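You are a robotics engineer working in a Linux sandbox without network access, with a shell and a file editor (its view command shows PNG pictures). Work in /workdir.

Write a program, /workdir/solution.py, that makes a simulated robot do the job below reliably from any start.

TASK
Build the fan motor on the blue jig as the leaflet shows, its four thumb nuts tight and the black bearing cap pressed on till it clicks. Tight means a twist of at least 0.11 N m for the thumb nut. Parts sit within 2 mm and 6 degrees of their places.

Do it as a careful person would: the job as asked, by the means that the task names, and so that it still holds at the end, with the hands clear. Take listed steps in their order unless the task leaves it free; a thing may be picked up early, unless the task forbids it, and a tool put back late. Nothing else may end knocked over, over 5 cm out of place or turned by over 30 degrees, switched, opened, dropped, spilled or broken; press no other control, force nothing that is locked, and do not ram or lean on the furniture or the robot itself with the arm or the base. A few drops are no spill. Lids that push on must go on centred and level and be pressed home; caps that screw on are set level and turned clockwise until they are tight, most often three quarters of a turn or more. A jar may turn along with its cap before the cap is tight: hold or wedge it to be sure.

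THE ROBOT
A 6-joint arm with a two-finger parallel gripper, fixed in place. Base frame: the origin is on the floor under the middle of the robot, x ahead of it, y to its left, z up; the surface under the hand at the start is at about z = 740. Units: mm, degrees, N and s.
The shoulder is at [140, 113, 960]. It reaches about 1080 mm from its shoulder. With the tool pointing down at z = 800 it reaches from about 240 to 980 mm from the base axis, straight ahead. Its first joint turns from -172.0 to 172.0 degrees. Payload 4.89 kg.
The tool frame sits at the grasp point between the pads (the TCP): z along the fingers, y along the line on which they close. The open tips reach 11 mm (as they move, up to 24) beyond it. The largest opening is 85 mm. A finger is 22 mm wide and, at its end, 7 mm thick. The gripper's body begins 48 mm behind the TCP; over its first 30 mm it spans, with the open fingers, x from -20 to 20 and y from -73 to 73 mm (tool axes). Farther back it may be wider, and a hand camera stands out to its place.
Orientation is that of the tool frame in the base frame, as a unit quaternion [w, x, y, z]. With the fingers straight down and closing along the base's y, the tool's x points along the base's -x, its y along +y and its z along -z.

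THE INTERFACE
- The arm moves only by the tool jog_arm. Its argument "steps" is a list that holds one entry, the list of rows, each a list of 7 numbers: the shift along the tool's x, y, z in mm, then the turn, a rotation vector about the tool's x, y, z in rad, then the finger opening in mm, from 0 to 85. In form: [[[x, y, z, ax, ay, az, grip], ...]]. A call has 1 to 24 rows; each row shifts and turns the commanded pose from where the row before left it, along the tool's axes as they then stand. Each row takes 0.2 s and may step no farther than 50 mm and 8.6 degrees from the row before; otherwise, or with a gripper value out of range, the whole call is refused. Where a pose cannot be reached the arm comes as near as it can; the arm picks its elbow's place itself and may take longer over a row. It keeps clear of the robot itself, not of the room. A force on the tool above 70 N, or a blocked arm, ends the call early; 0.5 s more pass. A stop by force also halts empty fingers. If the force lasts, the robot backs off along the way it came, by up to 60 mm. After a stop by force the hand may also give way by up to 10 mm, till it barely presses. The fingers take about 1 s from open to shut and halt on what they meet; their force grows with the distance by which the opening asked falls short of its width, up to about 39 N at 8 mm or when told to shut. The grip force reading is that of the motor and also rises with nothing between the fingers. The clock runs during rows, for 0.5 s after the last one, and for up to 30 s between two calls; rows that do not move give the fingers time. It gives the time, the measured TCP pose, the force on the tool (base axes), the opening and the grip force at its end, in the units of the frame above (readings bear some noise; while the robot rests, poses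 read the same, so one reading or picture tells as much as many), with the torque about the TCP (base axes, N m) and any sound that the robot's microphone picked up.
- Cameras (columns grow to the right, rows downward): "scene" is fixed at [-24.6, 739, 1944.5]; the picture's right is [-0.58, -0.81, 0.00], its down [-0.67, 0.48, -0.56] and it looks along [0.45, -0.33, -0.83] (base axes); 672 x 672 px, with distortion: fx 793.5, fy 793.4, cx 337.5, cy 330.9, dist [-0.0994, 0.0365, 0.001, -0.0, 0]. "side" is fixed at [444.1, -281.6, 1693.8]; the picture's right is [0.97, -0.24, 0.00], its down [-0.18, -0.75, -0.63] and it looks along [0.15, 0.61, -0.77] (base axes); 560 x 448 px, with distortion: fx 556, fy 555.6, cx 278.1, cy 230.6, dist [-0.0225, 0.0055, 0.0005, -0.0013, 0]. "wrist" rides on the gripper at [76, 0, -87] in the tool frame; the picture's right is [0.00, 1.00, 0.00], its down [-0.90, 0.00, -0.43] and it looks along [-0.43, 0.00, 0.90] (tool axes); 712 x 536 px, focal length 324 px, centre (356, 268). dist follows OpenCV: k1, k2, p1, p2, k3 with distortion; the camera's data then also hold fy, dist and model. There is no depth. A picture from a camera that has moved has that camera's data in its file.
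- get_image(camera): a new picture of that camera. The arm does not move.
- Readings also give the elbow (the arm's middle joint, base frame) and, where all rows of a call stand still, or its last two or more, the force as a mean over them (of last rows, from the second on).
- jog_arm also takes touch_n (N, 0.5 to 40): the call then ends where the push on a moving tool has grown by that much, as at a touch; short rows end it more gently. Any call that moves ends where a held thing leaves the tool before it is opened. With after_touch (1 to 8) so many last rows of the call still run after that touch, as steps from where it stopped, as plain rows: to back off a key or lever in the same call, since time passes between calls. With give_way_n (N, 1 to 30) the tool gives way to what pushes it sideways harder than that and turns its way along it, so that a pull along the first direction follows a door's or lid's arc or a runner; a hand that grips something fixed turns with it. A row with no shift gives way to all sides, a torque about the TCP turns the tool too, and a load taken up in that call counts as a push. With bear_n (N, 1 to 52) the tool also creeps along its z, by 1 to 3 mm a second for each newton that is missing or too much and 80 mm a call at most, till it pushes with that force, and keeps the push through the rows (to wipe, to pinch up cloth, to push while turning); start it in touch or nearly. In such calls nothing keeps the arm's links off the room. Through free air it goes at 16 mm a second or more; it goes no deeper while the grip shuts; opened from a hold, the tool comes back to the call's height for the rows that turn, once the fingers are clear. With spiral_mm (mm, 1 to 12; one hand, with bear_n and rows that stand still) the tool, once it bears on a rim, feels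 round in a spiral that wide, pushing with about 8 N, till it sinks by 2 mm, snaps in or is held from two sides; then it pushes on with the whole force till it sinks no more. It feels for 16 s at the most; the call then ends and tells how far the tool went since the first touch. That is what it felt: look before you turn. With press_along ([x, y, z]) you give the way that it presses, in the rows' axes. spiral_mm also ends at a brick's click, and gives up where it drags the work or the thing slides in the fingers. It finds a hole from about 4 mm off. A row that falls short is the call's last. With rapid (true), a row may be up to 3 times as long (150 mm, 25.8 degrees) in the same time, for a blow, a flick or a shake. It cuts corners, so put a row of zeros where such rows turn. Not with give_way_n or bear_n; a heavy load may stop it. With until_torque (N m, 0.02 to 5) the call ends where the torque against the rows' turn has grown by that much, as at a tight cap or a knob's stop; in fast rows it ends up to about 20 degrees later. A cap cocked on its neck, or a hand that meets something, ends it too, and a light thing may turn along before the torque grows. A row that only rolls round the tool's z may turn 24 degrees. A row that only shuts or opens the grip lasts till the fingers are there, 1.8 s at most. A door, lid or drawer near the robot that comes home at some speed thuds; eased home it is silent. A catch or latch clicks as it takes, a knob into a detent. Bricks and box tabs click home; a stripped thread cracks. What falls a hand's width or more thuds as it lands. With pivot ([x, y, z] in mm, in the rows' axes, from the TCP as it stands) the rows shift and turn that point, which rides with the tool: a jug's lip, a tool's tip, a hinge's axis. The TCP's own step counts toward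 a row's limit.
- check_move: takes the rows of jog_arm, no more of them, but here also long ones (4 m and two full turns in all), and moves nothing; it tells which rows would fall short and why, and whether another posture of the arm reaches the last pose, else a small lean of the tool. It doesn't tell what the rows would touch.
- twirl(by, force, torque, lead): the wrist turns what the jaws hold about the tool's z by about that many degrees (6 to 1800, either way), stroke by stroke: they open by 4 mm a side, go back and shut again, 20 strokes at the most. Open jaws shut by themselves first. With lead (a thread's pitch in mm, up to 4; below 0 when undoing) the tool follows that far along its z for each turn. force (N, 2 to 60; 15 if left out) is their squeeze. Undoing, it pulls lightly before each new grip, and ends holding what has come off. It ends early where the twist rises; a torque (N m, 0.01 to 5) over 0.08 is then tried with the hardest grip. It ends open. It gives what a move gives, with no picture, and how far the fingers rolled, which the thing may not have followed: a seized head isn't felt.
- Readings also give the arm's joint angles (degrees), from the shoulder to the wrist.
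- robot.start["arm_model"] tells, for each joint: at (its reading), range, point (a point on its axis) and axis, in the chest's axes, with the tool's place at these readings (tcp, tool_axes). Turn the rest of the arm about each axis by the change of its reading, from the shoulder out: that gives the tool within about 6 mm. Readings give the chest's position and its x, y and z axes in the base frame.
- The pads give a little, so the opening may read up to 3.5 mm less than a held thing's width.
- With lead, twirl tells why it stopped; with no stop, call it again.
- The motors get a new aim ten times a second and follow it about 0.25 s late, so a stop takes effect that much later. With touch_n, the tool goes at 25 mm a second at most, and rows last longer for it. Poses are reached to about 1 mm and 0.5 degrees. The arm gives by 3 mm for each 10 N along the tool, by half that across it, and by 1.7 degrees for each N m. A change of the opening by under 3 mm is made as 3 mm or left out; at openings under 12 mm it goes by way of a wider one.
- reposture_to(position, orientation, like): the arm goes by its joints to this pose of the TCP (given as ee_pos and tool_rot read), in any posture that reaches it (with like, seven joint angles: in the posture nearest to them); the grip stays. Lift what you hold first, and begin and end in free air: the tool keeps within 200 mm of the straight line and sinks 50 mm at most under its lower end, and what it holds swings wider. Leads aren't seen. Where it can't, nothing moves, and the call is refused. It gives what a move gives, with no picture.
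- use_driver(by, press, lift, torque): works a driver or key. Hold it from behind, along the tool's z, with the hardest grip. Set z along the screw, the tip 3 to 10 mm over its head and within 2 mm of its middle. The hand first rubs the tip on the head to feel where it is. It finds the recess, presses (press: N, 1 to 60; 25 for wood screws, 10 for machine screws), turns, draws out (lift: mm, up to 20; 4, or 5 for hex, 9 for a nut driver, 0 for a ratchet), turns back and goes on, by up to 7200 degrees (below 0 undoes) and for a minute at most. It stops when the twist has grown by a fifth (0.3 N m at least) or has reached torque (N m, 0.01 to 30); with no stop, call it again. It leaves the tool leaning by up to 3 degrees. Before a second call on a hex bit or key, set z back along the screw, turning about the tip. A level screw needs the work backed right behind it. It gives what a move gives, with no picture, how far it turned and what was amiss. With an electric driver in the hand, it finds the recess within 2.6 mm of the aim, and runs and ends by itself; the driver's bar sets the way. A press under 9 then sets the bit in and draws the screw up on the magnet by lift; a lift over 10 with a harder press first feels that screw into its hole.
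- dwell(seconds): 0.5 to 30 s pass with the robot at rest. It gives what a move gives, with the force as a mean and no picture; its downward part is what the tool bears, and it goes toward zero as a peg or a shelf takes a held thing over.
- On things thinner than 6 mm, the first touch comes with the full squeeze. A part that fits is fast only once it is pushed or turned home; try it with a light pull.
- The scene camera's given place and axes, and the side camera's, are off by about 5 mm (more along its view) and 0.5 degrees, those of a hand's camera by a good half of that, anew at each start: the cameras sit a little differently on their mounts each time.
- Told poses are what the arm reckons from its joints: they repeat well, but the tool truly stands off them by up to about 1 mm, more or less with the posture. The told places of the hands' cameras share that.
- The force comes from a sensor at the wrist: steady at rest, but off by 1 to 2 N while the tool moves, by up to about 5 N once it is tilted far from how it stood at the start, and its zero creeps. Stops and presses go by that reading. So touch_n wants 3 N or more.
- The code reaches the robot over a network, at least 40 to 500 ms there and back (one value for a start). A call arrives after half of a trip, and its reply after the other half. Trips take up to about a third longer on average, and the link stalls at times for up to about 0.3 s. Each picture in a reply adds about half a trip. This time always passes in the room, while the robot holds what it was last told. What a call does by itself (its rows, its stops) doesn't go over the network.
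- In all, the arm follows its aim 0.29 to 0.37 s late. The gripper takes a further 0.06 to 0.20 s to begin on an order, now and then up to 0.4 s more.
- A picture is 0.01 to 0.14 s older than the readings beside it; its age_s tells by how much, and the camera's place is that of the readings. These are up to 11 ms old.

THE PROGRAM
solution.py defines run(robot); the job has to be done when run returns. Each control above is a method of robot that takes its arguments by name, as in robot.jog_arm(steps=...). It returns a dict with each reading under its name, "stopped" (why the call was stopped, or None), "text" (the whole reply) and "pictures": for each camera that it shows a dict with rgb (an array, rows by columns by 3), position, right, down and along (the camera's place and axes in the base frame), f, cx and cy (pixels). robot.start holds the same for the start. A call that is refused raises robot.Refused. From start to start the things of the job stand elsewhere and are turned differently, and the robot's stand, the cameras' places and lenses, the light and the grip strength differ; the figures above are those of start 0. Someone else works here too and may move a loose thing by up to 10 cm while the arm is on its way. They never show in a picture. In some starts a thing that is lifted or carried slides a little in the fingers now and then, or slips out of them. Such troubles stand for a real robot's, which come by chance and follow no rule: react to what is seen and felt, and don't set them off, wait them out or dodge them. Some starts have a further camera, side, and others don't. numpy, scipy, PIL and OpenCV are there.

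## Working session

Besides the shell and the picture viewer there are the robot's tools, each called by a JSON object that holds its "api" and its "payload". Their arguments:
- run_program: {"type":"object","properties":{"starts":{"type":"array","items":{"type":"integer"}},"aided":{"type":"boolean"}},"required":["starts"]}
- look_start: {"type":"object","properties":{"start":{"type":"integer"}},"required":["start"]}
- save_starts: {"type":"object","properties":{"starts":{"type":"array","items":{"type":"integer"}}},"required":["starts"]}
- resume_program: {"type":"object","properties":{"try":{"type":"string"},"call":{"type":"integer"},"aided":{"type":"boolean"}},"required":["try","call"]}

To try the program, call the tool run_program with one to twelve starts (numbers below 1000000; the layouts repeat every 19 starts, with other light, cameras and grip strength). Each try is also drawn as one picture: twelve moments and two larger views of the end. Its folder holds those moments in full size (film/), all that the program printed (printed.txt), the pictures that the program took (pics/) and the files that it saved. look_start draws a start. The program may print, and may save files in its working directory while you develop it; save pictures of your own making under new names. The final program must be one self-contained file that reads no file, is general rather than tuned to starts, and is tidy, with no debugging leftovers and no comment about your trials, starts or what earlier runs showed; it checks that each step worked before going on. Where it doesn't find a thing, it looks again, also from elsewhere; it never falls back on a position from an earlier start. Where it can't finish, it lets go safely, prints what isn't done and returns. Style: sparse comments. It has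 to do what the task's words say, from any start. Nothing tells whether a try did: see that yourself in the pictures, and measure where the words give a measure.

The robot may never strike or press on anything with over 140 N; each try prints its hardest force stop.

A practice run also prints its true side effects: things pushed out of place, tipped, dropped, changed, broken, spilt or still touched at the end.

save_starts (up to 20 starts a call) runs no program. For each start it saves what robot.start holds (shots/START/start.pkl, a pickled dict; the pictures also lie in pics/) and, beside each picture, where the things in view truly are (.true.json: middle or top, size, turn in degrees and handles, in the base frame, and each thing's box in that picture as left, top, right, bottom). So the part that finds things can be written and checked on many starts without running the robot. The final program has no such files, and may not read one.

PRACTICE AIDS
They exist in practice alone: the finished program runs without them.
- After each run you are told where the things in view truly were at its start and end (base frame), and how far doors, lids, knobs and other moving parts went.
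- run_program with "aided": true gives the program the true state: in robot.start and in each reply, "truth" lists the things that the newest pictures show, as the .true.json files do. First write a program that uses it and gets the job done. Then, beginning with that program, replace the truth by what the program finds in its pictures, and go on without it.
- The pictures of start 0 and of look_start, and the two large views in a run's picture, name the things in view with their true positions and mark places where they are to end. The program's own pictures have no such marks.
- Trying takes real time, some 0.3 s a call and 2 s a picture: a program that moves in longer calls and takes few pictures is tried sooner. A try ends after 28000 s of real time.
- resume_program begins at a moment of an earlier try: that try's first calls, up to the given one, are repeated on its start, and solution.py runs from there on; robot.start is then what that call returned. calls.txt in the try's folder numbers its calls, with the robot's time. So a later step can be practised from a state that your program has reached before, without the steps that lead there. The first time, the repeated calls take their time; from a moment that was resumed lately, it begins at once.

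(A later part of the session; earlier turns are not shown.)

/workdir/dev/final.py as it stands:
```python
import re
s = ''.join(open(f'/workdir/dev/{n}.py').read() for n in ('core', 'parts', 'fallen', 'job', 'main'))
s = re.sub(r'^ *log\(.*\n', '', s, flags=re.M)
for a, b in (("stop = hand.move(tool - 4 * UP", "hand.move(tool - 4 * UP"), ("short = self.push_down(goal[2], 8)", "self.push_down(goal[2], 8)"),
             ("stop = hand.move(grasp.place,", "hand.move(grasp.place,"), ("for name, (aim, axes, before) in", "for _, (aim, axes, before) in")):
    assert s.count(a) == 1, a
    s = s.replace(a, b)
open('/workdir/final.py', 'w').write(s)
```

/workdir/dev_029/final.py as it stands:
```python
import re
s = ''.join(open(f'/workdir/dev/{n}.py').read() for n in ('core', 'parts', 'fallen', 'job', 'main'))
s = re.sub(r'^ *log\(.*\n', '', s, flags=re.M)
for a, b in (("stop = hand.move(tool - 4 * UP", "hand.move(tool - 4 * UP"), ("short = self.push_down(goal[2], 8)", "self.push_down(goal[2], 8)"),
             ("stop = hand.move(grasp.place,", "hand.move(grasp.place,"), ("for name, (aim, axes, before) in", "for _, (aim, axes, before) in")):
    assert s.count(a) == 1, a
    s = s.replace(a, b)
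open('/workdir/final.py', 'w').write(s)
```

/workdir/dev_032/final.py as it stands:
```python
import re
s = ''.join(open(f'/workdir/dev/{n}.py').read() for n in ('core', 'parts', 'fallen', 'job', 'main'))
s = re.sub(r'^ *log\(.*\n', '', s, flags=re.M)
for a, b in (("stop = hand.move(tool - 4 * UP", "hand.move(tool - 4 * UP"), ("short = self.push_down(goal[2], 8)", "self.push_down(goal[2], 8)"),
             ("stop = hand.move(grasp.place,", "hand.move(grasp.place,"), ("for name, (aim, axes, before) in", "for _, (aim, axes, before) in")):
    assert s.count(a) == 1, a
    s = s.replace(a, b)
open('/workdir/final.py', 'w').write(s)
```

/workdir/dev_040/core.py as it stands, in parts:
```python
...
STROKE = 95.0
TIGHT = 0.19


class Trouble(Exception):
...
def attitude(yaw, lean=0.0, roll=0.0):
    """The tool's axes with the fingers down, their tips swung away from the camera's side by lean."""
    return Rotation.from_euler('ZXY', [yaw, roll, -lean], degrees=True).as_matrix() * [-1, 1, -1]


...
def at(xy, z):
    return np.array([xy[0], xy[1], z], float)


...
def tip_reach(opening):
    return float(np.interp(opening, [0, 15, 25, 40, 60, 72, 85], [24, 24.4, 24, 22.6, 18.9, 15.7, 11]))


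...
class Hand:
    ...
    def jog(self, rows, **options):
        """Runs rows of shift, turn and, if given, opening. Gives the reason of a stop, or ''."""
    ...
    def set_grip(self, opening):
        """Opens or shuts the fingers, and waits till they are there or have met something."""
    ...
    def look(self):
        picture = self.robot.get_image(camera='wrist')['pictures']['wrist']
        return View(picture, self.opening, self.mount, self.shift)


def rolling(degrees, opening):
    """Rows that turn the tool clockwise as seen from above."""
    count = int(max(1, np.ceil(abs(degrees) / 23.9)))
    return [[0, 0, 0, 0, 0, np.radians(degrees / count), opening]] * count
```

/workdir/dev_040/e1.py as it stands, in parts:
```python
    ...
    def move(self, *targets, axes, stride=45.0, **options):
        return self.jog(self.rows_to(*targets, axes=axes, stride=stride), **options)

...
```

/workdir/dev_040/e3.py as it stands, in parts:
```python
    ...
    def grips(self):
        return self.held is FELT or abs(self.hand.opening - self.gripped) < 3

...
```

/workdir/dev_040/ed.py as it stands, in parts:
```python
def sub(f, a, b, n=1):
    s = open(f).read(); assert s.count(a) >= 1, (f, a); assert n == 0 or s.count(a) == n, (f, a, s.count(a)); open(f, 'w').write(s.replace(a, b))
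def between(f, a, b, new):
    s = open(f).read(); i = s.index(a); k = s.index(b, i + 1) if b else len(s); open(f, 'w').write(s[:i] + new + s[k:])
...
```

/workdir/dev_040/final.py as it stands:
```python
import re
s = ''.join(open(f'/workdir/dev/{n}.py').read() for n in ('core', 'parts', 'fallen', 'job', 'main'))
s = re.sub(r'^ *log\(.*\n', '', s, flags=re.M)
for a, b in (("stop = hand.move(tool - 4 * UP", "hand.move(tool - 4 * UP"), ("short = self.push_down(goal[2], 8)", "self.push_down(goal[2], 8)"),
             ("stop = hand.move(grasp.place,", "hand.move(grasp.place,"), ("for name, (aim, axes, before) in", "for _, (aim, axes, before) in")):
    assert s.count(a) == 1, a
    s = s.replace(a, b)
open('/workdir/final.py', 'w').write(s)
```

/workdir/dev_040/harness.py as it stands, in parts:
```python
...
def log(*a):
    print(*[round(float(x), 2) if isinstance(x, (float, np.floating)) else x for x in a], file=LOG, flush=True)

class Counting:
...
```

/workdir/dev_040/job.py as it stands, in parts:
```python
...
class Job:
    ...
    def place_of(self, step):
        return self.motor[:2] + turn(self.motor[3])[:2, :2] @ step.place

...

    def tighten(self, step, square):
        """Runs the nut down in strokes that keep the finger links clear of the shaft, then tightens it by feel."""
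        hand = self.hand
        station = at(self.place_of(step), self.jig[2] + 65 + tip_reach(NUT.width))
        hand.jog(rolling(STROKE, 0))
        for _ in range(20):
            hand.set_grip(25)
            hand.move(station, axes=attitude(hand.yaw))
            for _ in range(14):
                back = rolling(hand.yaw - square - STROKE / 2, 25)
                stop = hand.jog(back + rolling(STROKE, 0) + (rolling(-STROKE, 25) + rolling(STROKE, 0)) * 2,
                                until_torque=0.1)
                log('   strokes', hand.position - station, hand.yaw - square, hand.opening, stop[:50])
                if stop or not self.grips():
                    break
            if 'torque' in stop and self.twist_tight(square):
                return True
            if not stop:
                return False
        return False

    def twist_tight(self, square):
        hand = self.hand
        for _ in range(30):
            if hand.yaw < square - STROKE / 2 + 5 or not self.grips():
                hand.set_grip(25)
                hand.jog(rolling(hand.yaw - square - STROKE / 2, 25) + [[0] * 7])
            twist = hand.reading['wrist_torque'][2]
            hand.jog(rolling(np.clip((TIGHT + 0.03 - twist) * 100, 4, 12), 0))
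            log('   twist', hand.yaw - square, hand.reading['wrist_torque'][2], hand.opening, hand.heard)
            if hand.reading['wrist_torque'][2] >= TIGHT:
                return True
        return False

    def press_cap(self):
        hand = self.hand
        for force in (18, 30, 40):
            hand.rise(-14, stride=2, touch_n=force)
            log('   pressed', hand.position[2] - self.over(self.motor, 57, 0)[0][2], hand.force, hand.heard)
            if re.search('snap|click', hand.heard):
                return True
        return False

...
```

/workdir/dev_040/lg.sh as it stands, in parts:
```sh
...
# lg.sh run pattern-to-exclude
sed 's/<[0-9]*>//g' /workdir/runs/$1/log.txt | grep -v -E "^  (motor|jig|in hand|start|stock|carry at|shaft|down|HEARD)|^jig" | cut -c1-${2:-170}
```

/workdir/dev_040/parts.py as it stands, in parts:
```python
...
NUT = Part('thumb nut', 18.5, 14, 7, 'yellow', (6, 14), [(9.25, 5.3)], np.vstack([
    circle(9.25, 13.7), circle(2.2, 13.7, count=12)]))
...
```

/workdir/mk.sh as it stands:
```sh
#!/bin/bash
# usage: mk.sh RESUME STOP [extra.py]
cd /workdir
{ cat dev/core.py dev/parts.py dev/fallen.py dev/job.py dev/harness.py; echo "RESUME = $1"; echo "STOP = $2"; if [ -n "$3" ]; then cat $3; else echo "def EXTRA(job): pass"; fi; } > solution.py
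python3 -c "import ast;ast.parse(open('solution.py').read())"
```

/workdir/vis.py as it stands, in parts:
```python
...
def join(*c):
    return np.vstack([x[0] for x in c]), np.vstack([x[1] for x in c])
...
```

```bash
cd /workdir && cat runs/041_start411/log.txt; cut -c1-700 runs/041_start411/calls.log | grep -v '^#' | head; python3 - <<'EOF'
import glob,re
for f in sorted(glob.glob('runs/02[0-9]_start*/log.txt'))[-6:]:
    t=[l.strip() for l in open(f) if 'twist' in l]
    print(f, len(t), ' | '.join(' '.join(l.split()[1:3]) for l in t[:24]))
EOF
```

```text
start [692.5 287.5 847.4] -3.32 18.8 [-1.4  3.2  0.1] [-0.01, 0.03, -0.01] 23.8
   strokes [692.4 287.5 847.3] -47.5 18.8 [-1.7  2.3 -0.4] [0.15, 0.05, 0.01] 24.3 
   strokes [692.8 287.8 847.1] -13.8 18.5 [-1.2  1.1 -0.8] [0.23, -0.04, -0.21] 24.0 stopped in row 16: the torque grew by the amount asked; the commanded pose is no
   twist -23.9 [-0.05, 0.03, 0.2] [-0.3  1.1 -0.7] 18.5 23.6 
<4>open [-0.05, 0.0, -0.04] [-0.1  0.8 -1. ]
   t: 539.3 | ee_pos: [692.4, 287.5, 847.3] | tool_rot: [-0.001, 0.03, 1.0, 0.002] | force: [-1.7, 2.3, -0.4] | wrist_torque: [0.15, 0.05, 0.01] | gripper_width: 18.8 | grasp_force: 24.3 | joint angles: [13.2, 36.4, 0.0, 86.4, 122.8, 89.8, 16.6] | elbow: [304.1, 65.0, 1302.1] | joints allow a turn about the tool's z of: [150.0, -190.0] | chest position: [-0.1, -0.0, 960.1] | chest axes: [[1.0, 0.0, 0.0001], [0.0, 1.0, -0.0001], [-0.0001, 0.0001, 1.0]]
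   t: 543.5 | ee_pos: [692.8, 287.8, 847.1] | tool_rot: [0.0, -0.262, 0.965, 0.001] | force: [-1.2, 1.1, -0.8] | wrist_torque: [0.23, -0.04, -0.21] | gripper_width: 18.5 | grasp_force: 24.0 | joint angles: [13.3, 36.4, 0.0, 86.5, 123.0, 89.9, -17.0] | elbow: [304.1, 65.0, 1302.1] | joints allow a turn about the tool's z of: [190.0, -150.0] | chest position: [-0.1, -0.1, 960.1] | chest axes: [[1.0, 0.0, 0.0], [0.0, 1.0, 0.0], [0.0, 0.0, 1.0]] | stopped in row 16: the torque grew by the amount asked; the commanded pose is now the measured one
   t: 544.5 | ee_pos: [693.0, 287.4, 847.2] | tool_rot: [0.001, -0.176, 0.984, 0.001] | force: [-0.3, 1.1, -0.7] | wrist_torque: [-0.05, 0.03, 0.2] | gripper_width: 18.5 | grasp_force: 23.6 | joint angles: [13.3, 36.4, 0.0, 86.5, 123.1, 89.9, -7.0] | elbow: [304.1, 65.0, 1302.1] | joints allow a turn about the tool's z of: [180.0, -160.0] | chest position: [-0.1, -0.1, 960.1] | chest axes: [[1.0, 0.0, 0.0], [0.0, 1.0, 0.0], [0.0, 0.0, 1.0]]
   taken
   t: 546.5 | ee_pos: [693.0, 287.4, 847.3] | tool_rot: [0.002, -0.17, 0.985, 0.001] | force: [-0.1, 0.8, -1.0] | mean force: [-0.29, 0.7, -0.84] | wrist_torque: [-0.05, 0.0, -0.04] | gripper_width: 25.5 | grasp_force: 0.0 | joint angles: [13.3, 36.4, 0.0, 86.5, 123.1, 89.9, -6.3] | elbow: [304.1, 65.0, 1302.1] | joints allow a turn about the tool's z of: [180.0, -160.0] | chest position: [-0.1, -0.1, 960.1] | chest axes: [[1.0, 0.0, 0.0], [0.0, 1.0, 0.0], [0.0, 0.0, 1.0]]
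   taken
runs/029_start106/log.txt 10 35.5 0.13 | 26.5 0.18 | 22.5 0.17 | 17.5 0.26 | -7.4 0.07 | -19.4 0.12 | -29.4 0.19 | 35.5 0.12 | 25.5 0.2 | -20.63 0.2
runs/029_start107/log.txt 16 35.5 0.12 | 25.5 0.14 | 17.5 0.23 | 35.5 0.12 | 25.5 0.03 | 13.5 0.1 | 1.5 0.19 | 35.5 0.03 | 23.5 0.17 | 18.5 0.16 | 12.5 0.19 | 11.87 0.07 | -0.13 0.12 | -10.13 0.18 | -14.13 0.15 | -21.13 0.21
runs/029_start108/log.txt 8 -9.69 0.24 | 35.5 0.2 | 35.5 0.13 | 26.5 0.18 | 22.5 0.19 | 35.5 0.13 | 26.5 0.18 | 22.5 0.19
runs/029_start109/log.txt 11 -34.81 0.17 | -39.81 0.15 | -46.81 0.2 | 5.24 0.13 | -3.77 0.18 | -7.77 0.18 | -11.77 0.24 | -7.43 0.13 | -16.43 0.18 | -20.43 0.24 | -15.55 0.2
runs/029_start110/log.txt 6 -14.53 0.22 | 35.5 0.16 | 29.5 0.16 | 23.5 0.22 | -20.36 0.23 | -36.28 0.21
runs/029_start111/log.txt 20 35.5 0.08 | 23.5 0.19 | 35.5 0.06 | 23.5 0.21 | 10.22 0.07 | -1.78 0.12 | -11.78 0.15 | -18.78 0.19 | -6.15 0.17 | -11.15 0.14 | -19.15 0.17 | -24.15 0.14 | -32.15 0.1 | -44.15 -0.02 | 35.5 0.09 | 23.5 0.05 | 11.5 0.13 | 2.5 0.09 | -9.5 -0.02 | -21.5 0.19
```

```bash
cd /workdir && cat > dev/exp2.py <<'EOF'
def run(robot):
    global JOB
    robot = Counting(robot)
    job = JOB = Job(robot)
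    hand = job.hand
    hand.grip = 0
    square = hand.yaw + STROKE / 2
    def nut():
        hand.look()
        c = [t for t in robot.truth if t['name'] == 'thumb nut']
        t = min(c, key=lambda t: np.linalg.norm(np.subtract(t['centre'], hand.position)))
        return t
    log(nut())
    def tq(n=5):
        out = [hand.reading['wrist_torque'][2]]
        for _ in range(n):
            hand.jog([[0] * 6]); out.append(hand.reading['wrist_torque'][2])
        return out
    log('start', tq(), hand.opening)
    for k in range(5):
        hand.set_grip(25)
        log('open', tq(3), nut()['yaw'])
        hand.jog(rolling(hand.yaw - square - STROKE / 2, 25) + [[0] * 7])
        log('shut', tq(3), hand.opening, hand.reading['grasp_force'], nut()['yaw'])
        for i in range(3 if k < 2 else 11):
            hand.jog(rolling(31 if k < 2 else 8, 0))
            t = tq(4 if k >= 2 else 2); n = nut()
            log('   twist', round(hand.yaw - square), t, n['yaw'], n['foot_top_z'], hand.opening, hand.heard)
EOF
./mk.sh None 99 dev/exp2.py && echo ok
```

```text
ok
```

{"api": "resume_program", "payload": {"try": "040_start411", "call": 307, "aided": true}}

```text
start 411: the program ran to its end; ended at 781 s after 278 calls; force stops 0; side effects: mo nut3 is still touched; picture: runs/042_start411/film.png
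truly, at the start (base frame, mm): motor jig middle [670.0, 265.0, 752.0], turned -90.0 degrees; rear end shield middle [569.0, 481.0, 776.0], turned -92.0 degrees; wound stator middle [677.0, 478.0, 762.0], turned -92.0 degrees; rotor middle [706.0, 20.0, 798.0], turned -90.0 degrees; spacer sleeve middle [706.0, 82.0, 749.0], turned -90.0 degrees; front end shield middle [680.0, 574.0, 754.0], turned -92.0 degrees; felt oil ring middle [551.0, 601.0, 750.0], turned -92.0 degrees; bronze bush middle [640.0, 82.0, 753.0], turned -90.0 degrees; felt oil ring middle [593.0, 552.0, 750.0], turned -92.0 degrees; bronze bush middle [640.0, 20.0, 753.0], turned -90.0 degrees; bearing cap middle [706.0, -42.0, 754.0], turned -90.0 degrees; thumb nut middle [574.0, 82.0, 751.0], turned -90.0 degrees; thumb nut middle [574.0, 20.0, 751.0], turned -90.0 degrees; thumb nut middle [574.0, -42.0, 751.0], turned -90.0 degrees; thumb nut middle [640.0, -42.0, 751.0], turned -90.0 degrees; rotor tray middle [640.0, 20.0, 751.0], turned -90.0 degrees
truly, at the end (base frame, mm): motor jig middle [670.0, 265.0, 752.0], turned -90.0 degrees; rear end shield middle [670.0, 265.0, 790.0], turned -91.0 degrees; wound stator middle [670.0, 264.0, 790.0], turned -91.0 degrees; rotor middle [669.0, 264.0, 815.0], turned -90.0 degrees; front end shield middle [670.0, 264.0, 810.0], turned -91.0 degrees; felt oil ring middle [551.0, 601.0, 750.0], turned -92.0 degrees; bronze bush middle [643.0, 54.0, 753.0], turned -92.0 degrees; bearing cap middle [706.0, -42.0, 754.0], turned -90.0 degrees; thumb nut middle [693.0, 241.0, 822.0], turned -132.0 degrees; thumb nut middle [647.0, 288.0, 822.0], turned -131.0 degrees; thumb nut middle [574.0, -42.0, 751.0], turned -90.0 degrees; thumb nut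 middle [693.0, 287.0, 822.0], turned -61.0 degrees; motor leaflet middle [942.0, 257.0, 873.0], turned -97.0 degrees; motor casting tray middle [625.0, 527.0, 746.0], turned -92.0 degrees; rotor tray middle [640.0, 20.0, 751.0], turned -90.0 degrees
```

```bash
cd /workdir && sed 's/<[0-9]*>//g' runs/042_start411/log.txt | cut -c1-330
```

```text
{'name': 'thumb nut', 'centre': [693.0, 287.0, 822.0], 'size': [19.0, 18.0, 14.0], 'yaw': 37.0, 'tilt': 0, 'foot_top_z': [815.0, 829.0]}
start [-0.01, 0.0, 0.0, 0.0, 0.0, 0.0] 18.5
open [-0.01, -0.02, -0.02, -0.02] 37.0
shut [-0.03, -0.03, -0.02, -0.03] 18.8 23.5 37.0
   twist 17 [0.0, -0.03, -0.04] 6.0 [815.0, 829.0] 18.8 
   twist -14 [0.1, 0.0, 0.0] -25.0 [815.0, 829.0] 18.8 
   twist -45 [0.17, 0.05, 0.03] -36.0 [815.0, 829.0] 18.5 
open [0.0, -0.01, -0.01, -0.01] -36.0
shut [0.01, 0.01, 0.02, 0.01] 18.8 23.7 -36.0
   twist 17 [0.17, 0.03, 0.02] -43.0 [815.0, 829.0] 18.5 
   twist -14 [0.03, -0.01, -0.01] -50.0 [815.0, 829.0] 18.8 
   twist -46 [0.07, 0.05, 0.06] -50.0 [815.0, 829.0] 18.8 
open [-0.01, -0.02, -0.02, -0.02] -50.0
shut [0.0, 0.01, 0.02, 0.02] 18.0 23.5 -50.0
   twist 40 [0.17, 0.07, 0.06, 0.05, 0.05] -51.0 [815.0, 829.0] 18.8 
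   twist 32 [0.09, 0.03, 0.02, 0.0, 0.01] -51.0 [815.0, 829.0] 18.8 
   twist 24 [0.04, 0.03, 0.02, 0.02, 0.01] -51.0 [815.0, 829.0] 18.8 
   twist 16 [0.01, -0.01, -0.02, -0.03, -0.03] -51.0 [815.0, 829.0] 18.5 
   twist 8 [0.18, 0.06, 0.04, 0.04, 0.04] -52.0 [815.0, 829.0] 18.5 
   twist 0 [0.15, 0.06, 0.04, 0.04, 0.03] -53.0 [815.0, 829.0] 18.8 
   twist -8 [0.09, 0.04, 0.04, 0.03, 0.02] -53.0 [815.0, 829.0] 18.8 
   twist -16 [0.02, -0.01, -0.01, -0.03, -0.03] -53.0 [815.0, 829.0] 18.8 
   twist -24 [0.06, 0.03, 0.02, 0.03, 0.01] -53.0 [815.0, 829.0] 18.0 
   twist -32 [0.17, 0.06, 0.04, 0.05, 0.04] -54.0 [815.0, 829.0] 18.5 
   twist -40 [0.13, 0.05, 0.05, 0.04, 0.03] -54.0 [815.0, 829.0] 18.8 
open [-0.04, -0.04, -0.04, -0.04] -54.0
shut [-0.02, -0.02, -0.03, -0.03] 18.5 23.8 -54.0
   twist 39 [0.2, 0.07, 0.05, 0.05, 0.05] -55.0 [815.0, 829.0] 18.5 
   twist 32 [0.15, 0.06, 0.05, 0.05, 0.04] -55.0 [815.0, 829.0] 18.8 
   twist 24 [0.08, 0.04, 0.04, 0.04, 0.02] -55.0 [815.0, 829.0] 18.8 
   twist 16 [0.02, -0.02, -0.02, -0.03, -0.04] -55.0 [815.0, 829.0] 18.5 
   twist 8 [0.1, 0.05, 0.04, 0.04, 0.04] -55.0 [815.0, 829.0] 18.0 
   twist 0 [0.18, 0.07, 0.06, 0.05, 0.05] -56.0 [815.0, 829.0] 18.8 
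   twist -8 [0.13, 0.06, 0.05, 0.05, 0.04] -56.0 [815.0, 829.0] 18.8 
   twist -16 [0.06, 0.03, 0.04, 0.02, 0.02] -56.0 [815.0, 829.0] 18.8 
   twist -24 [0.0, -0.03, -0.03, -0.04, -0.03] -56.0 [815.0, 829.0] 18.5 
   twist -32 [0.19, 0.08, 0.05, 0.05, 0.06] -57.0 [815.0, 829.0] 18.5 
   twist -41 [0.14, 0.04, 0.03, 0.04, 0.03] -57.0 [815.0, 829.0] 18.8 
open [-0.05, -0.05, -0.05, -0.05] -57.0
shut [-0.04, -0.04, -0.03, -0.03] 18.5 23.9 -57.0
   twist 39 [0.14, 0.07, 0.05, 0.04, 0.04] -58.0 [815.0, 829.0] 18.5 
   twist 32 [0.16, 0.09, 0.06, 0.05, 0.05] -58.0 [815.0, 829.0] 18.8 
   twist 24 [0.11, 0.06, 0.04, 0.04, 0.03] -59.0 [815.0, 829.0] 18.8 
   twist 16 [0.04, 0.01, 0.01, 0.0, -0.01] -59.0 [815.0, 829.0] 18.8 
   twist 8 [0.02, 0.02, 0.01, 0.01, 0.01] -59.0 [815.0, 829.0] 18.5 
   twist 0 [0.24, 0.1, 0.07, 0.06, 0.06] -59.0 [815.0, 829.0] 18.5 
   twist -8 [0.15, 0.07, 0.05, 0.05, 0.05] -60.0 [815.0, 829.0] 18.8 
   twist -16 [0.08, 0.05, 0.04, 0.04, 0.02] -60.0 [815.0, 829.0] 18.8 
   twist -24 [0.02, 0.0, -0.01, -0.01, -0.02] -60.0 [815.0, 829.0] 18.8 
   twist -32 [0.09, 0.04, 0.04, 0.03, 0.03] -60.0 [815.0, 829.0] 18.0 
   twist -40 [0.17, 0.08, 0.05, 0.05, 0.06] -61.0 [815.0, 829.0] 18.8 
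```

```bash
cd /workdir && cat dev/ed.py | head -30; for f in runs/0[23]*_start*/log.txt; do grep -m1 "gripped 5[0-9]" $f | awk '{print $3}'; done | sort -n | uniq | tr '\n' ' '; grep -h "strokes" runs/029_start*/log.txt | sed 's/.*\] *//' | awk '{$1="";$2="";print}' | sort | uniq -c
```

```text
def sub(f, a, b, n=1):
    s = open(f).read(); assert s.count(a) >= 1, (f, a); assert n == 0 or s.count(a) == n, (f, a, s.count(a)); open(f, 'w').write(s.replace(a, b))
def between(f, a, b, new):
    s = open(f).read(); i = s.index(a); k = s.index(b, i + 1) if b else len(s); open(f, 'w').write(s[:i] + new + s[k:])
c, p, j, h = 'dev/core.py', 'dev/parts.py', 'dev/job.py', 'dev/harness.py'
57.9 58.0 58.1     431  
      4   stopped in row 15: the torque grew by the amount a
     13   stopped in row 16: the torque grew by the amount a
      5   stopped in row 17: the torque grew by the amount a
      1   stopped in row 23: the torque grew by the amount a
     10   stopped in row 24: the torque grew by the amount a
      5   stopped in row 8: the torque grew by the amount as
     10   stopped in row 9: the torque grew by the amount as
```

```bash
cd /workdir && for f in runs/0[23]*_start*/log.txt; do grep -m1 "gripped 5[0-9]" $f | awk '{for(i=1;i<=NF;i++) if($i=="gripped") print int($(i+2))}'; done | sort -n | uniq -c | awk '{printf "%s×%s ", $2, $1}'; echo; python3 - <<'EOF'
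exec(open('dev/ed.py').read())
between(j, "    def tighten(self", "    def press_cap", '''    def tighten(self, step, square):
        """Runs the nut down in strokes that keep the finger links clear of the shaft, then tightens it by feel."""
        hand = self.hand
        station = at(self.place_of(step), self.jig[2] + 65 + tip_reach(NUT.width))
        hand.jog(rolling(STROKE, 0))
        for _ in range(5):
            hand.set_grip(25)
            hand.move(station, axes=attitude(hand.yaw))
            for _ in range(12):
                back = rolling(hand.yaw - square - STROKE / 2, 25)
                stop = hand.jog(back + rolling(STROKE, 0) + (rolling(-STROKE, 25) + rolling(STROKE, 0)) * 2,
                                until_torque=0.1)
                log('   strokes', hand.position - station, hand.yaw - square, hand.opening, stop[:50])
                if stop or not self.grips():
                    break
            if not stop and not self.grips():
                return False
            if self.twist_tight(square):
                return True
        return False

    def twist_tight(self, square):
        """Twists the nut in short steps, and tells whether it bore enough torque."""
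        hand, peak = self.hand, 0.0
        for stroke in range(4):
            hand.set_grip(25)
            hand.jog(rolling(hand.yaw - square - STROKE / 2, 25))
            zero, twist = hand.reading['wrist_torque'][2], 0.0
            hand.set_grip(0)
            while self.grips() and hand.yaw > square - STROKE / 2 + 5 and peak < TIGHT:
                if hand.jog(rolling(np.clip((TIGHT + 0.03 - twist) * 100, 4, 12), 0)):
                    break
                twist = hand.reading['wrist_torque'][2] - zero
                peak = max(peak, twist)
                log('   twist', hand.yaw - square, twist, zero, hand.opening, hand.heard)
            # A weak grip slips on the nut before the full torque.
            if peak >= (TIGHT if stroke < 2 else FIRM):
                return True
        return False

''')
sub(c, "TIGHT = 0.19\n", "TIGHT = 0.19\nFIRM = 0.14\n")
EOF
```

```text
19×2 20×4 21×2 22×1 23×1 25×5 26×4 28×1 29×2 30×4 31×14 32×1 33×8 34×1 36×5 37×4 38×1 39×4 40×5 41×2 42×6 43×4 
```

```bash
cd /workdir && for f in runs/0[123]*_start*/log.txt; do g=$(grep "gripped [15][0-9]\.[0-9] [0-9]" $f | awk '{for(i=1;i<=NF;i++) if($i=="gripped") print int($(i+2))}' | sort -n | tail -1); [ -n "$g" ] && [ "$g" -lt 26 ] && echo "$f $g $(grep -c '  twist' $f)"; done | tail -20; ./mk.sh None 99; grep -n "step 7 call" runs/029_start111/log.txt runs/029_start107/log.txt
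```

```text
runs/021_start16/log.txt 25 0
runs/021_start18/log.txt 22 0
runs/021_start3/log.txt 20 0
runs/021_start4/log.txt 22 0
runs/022_start3/log.txt 20 0
runs/025_start3/log.txt 20 0
runs/027_start21/log.txt 20 14
runs/029_start100/log.txt 20 11
runs/029_start111/log.txt 22 20
runs/030_start119/log.txt 20 17
runs/030_start120/log.txt 24 20
runs/038_start301/log.txt 25 0
runs/039_start301/log.txt 25 0
runs/029_start111/log.txt:110:--- step 7 call 187 t 314.9
runs/029_start107/log.txt:154:--- step 7 call 242 t 375.1
```

```bash
cd /workdir && grep -n "step 7 call" runs/029_start100/log.txt runs/030_start119/log.txt runs/027_start21/log.txt; ./mk.sh "('029_start100',7)" 11
```

```text
runs/029_start100/log.txt:139:--- step 7 call 234 t 342.7
runs/030_start119/log.txt:134:--- step 7 call 221 t 369.9
runs/027_start21/log.txt:126:--- step 7 call 231 t 347.5
```

{"api": "resume_program", "payload": {"try": "029_start100", "call": 234}}

```text
start 100: the program ran to its end; ended at 755 s after 174 calls; force stops 0; side effects: none; picture: runs/043_start100/film.png
truly, at the start (base frame, mm): motor jig middle [820.0, 315.0, 752.0], turned -90.0 degrees; rear end shield middle [730.0, 513.0, 776.0], turned -86.0 degrees; wound stator middle [837.0, 519.0, 762.0], turned -86.0 degrees; rotor middle [856.0, 70.0, 798.0], turned -90.0 degrees; spacer sleeve middle [856.0, 132.0, 749.0], turned -90.0 degrees; front end shield middle [831.0, 615.0, 754.0], turned -86.0 degrees; felt oil ring middle [700.0, 631.0, 750.0], turned -86.0 degrees; bronze bush middle [790.0, 132.0, 753.0], turned -90.0 degrees; felt oil ring middle [747.0, 586.0, 750.0], turned -86.0 degrees; bronze bush middle [790.0, 70.0, 753.0], turned -90.0 degrees; bearing cap middle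 [856.0, 8.0, 754.0], turned -90.0 degrees; thumb nut middle [724.0, 132.0, 751.0], turned -90.0 degrees; thumb nut middle [724.0, 70.0, 751.0], turned -90.0 degrees; thumb nut middle [724.0, 8.0, 751.0], turned -90.0 degrees; thumb nut middle [790.0, 8.0, 751.0], turned -90.0 degrees
truly, at the end (base frame, mm): motor jig middle [820.0, 315.0, 752.0], turned -90.0 degrees; rear end shield middle [820.0, 315.0, 790.0], turned -91.0 degrees; wound stator middle [821.0, 315.0, 790.0], turned -91.0 degrees; rotor middle [820.0, 315.0, 815.0], turned -90.0 degrees; spacer sleeve middle [821.0, 316.0, 806.0], turned -72.0 degrees; front end shield middle [820.0, 315.0, 810.0], turned -91.0 degrees; felt oil ring middle [700.0, 631.0, 750.0], turned -86.0 degrees; bronze bush middle [820.0, 315.0, 770.0], turned -89.0 degrees; felt oil ring middle [820.0, 315.0, 767.0], turned -84.0 degrees; bronze bush middle [790.0, 70.0, 753.0], turned -90.0 degrees; bearing cap middle [856.0, 8.0, 754.0], turned -90.0 degrees; thumb nut middle [843.0, 292.0, 822.0], turned -123.0 degrees; thumb nut middle [797.0, 338.0, 822.0], turned -124.0 degrees; thumb nut middle [797.0, 292.0, 822.0], turned -139.0 degrees; thumb nut middle [843.0, 338.0, 822.0], turned -40.0 degrees; rotor tray middle [790.0, 70.0, 751.0], turned -90.0 degrees
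OK 11
```

```bash
cd /workdir && grep -E "twist|stopped|--- step" runs/043_start100/log.txt | sed 's/<[0-9]*>//g' | cut -c1-130; grep -n "def twist_tight" -A20 dev/job.py | head -30
```

```text
--- step 7 call 234 t 342.7
   strokes [ 0.02 -0.47 -0.13] -24.84 17.9 stopped in row 16: the torque grew by the amount a
   twist 35.5 0.16 0.01 18.2 
   twist 29.5 0.17 0.01 18.2 
   twist 24.5 0.19 0.01 18.2 
--- step 8 call 277 t 442.6
   strokes [-0.91 -0.2  -0.03] -20.96 17.9 stopped in row 16: the torque grew by the amount a
   twist 35.5 0.17 0.02 18.2 
   twist 30.5 0.16 0.02 18.2 
   twist 24.5 0.19 0.02 18.2 
--- step 9 call 320 t 541.5
   strokes [-0.59  0.2  -0.03] -34.93 17.9 stopped in row 24: the torque grew by the amount a
   twist 35.5 0.11 0.01 17.9 
   twist 26.36 0.16 0.01 18.2 
   twist 20.36 0.19 0.01 18.2 
--- step 10 call 363 t 644.8
   strokes [ 0.04 -0.43  2.17] 4.29 17.9 stopped in row 16: the torque grew by the amount a
   twist 35.5 0.16 -0.01 18.2 
   twist 29.5 0.19 -0.01 18.2 
--- step 11 call 406 t 751.7
561:    def twist_tight(self, square):
562-        """Twists the nut in short steps, and tells whether it bore enough torque."""
563-        hand, peak = self.hand, 0.0
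564-        for stroke in range(4):
565-            hand.set_grip(25)
566-            hand.jog(rolling(hand.yaw - square - STROKE / 2, 25))
567-            zero, twist = hand.reading['wrist_torque'][2], 0.0
568-            hand.set_grip(0)
569-            while self.grips() and hand.yaw > square - STROKE / 2 + 5 and peak < TIGHT:
570-                if hand.jog(rolling(np.clip((TIGHT + 0.03 - twist) * 100, 4, 12), 0)):
571-                    break
572-                twist = hand.reading['wrist_torque'][2] - zero
573-                peak = max(peak, twist)
574-                log('   twist', hand.yaw - square, twist, zero, hand.opening, hand.heard)
575-            # A weak grip slips on the nut before the full torque.
576-            if peak >= (TIGHT if stroke < 2 else FIRM):
577-                return True
578-        return False
579-
580-    def press_cap(self):
581-        hand = self.hand
```

```bash
cd /workdir && python3 dev/final.py && awk 'length>120 {print FILENAME": "FNR": "length}' final.py; grep -n "log(\|truth" final.py; python3 -m pyflakes final.py 2>/dev/null; cp final.py solution.py && python3 -c "import solution" && diff final_040.py solution.py
```

```text
33a34
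> FIRM = 0.14
1450c1451
<         for _ in range(20):
---
>         for _ in range(5):
1453c1454
<             for _ in range(14):
---
>             for _ in range(12):
1459,1461c1460
<             if 'torque' in stop and self.twist_tight(square):
<                 return True
<             if not stop:
---
>             if not stop and not self.grips():
1462a1462,1463
>             if self.twist_tight(square):
>                 return True
1466,1473c1467,1480
<         hand = self.hand
<         for _ in range(30):
<             if hand.yaw < square - STROKE / 2 + 5 or not self.grips():
<                 hand.set_grip(25)
<                 hand.jog(rolling(hand.yaw - square - STROKE / 2, 25) + [[0] * 7])
<             twist = hand.reading['wrist_torque'][2]
<             hand.jog(rolling(np.clip((TIGHT + 0.03 - twist) * 100, 4, 12), 0))
<             if hand.reading['wrist_torque'][2] >= TIGHT:
---
>         """Twists the nut in short steps, and tells whether it bore enough torque."""
>         hand, peak = self.hand, 0.0
>         for stroke in range(4):
>             hand.set_grip(25)
>             hand.jog(rolling(hand.yaw - square - STROKE / 2, 25))
>             zero, twist = hand.reading['wrist_torque'][2], 0.0
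>             hand.set_grip(0)
>             while self.grips() and hand.yaw > square - STROKE / 2 + 5 and peak < TIGHT:
>                 if hand.jog(rolling(np.clip((TIGHT + 0.03 - twist) * 100, 4, 12), 0)):
>                     break
>                 twist = hand.reading['wrist_torque'][2] - zero
>                 peak = max(peak, twist)
>             # A weak grip slips on the nut before the full torque.
>             if peak >= (TIGHT if stroke < 2 else FIRM):
```

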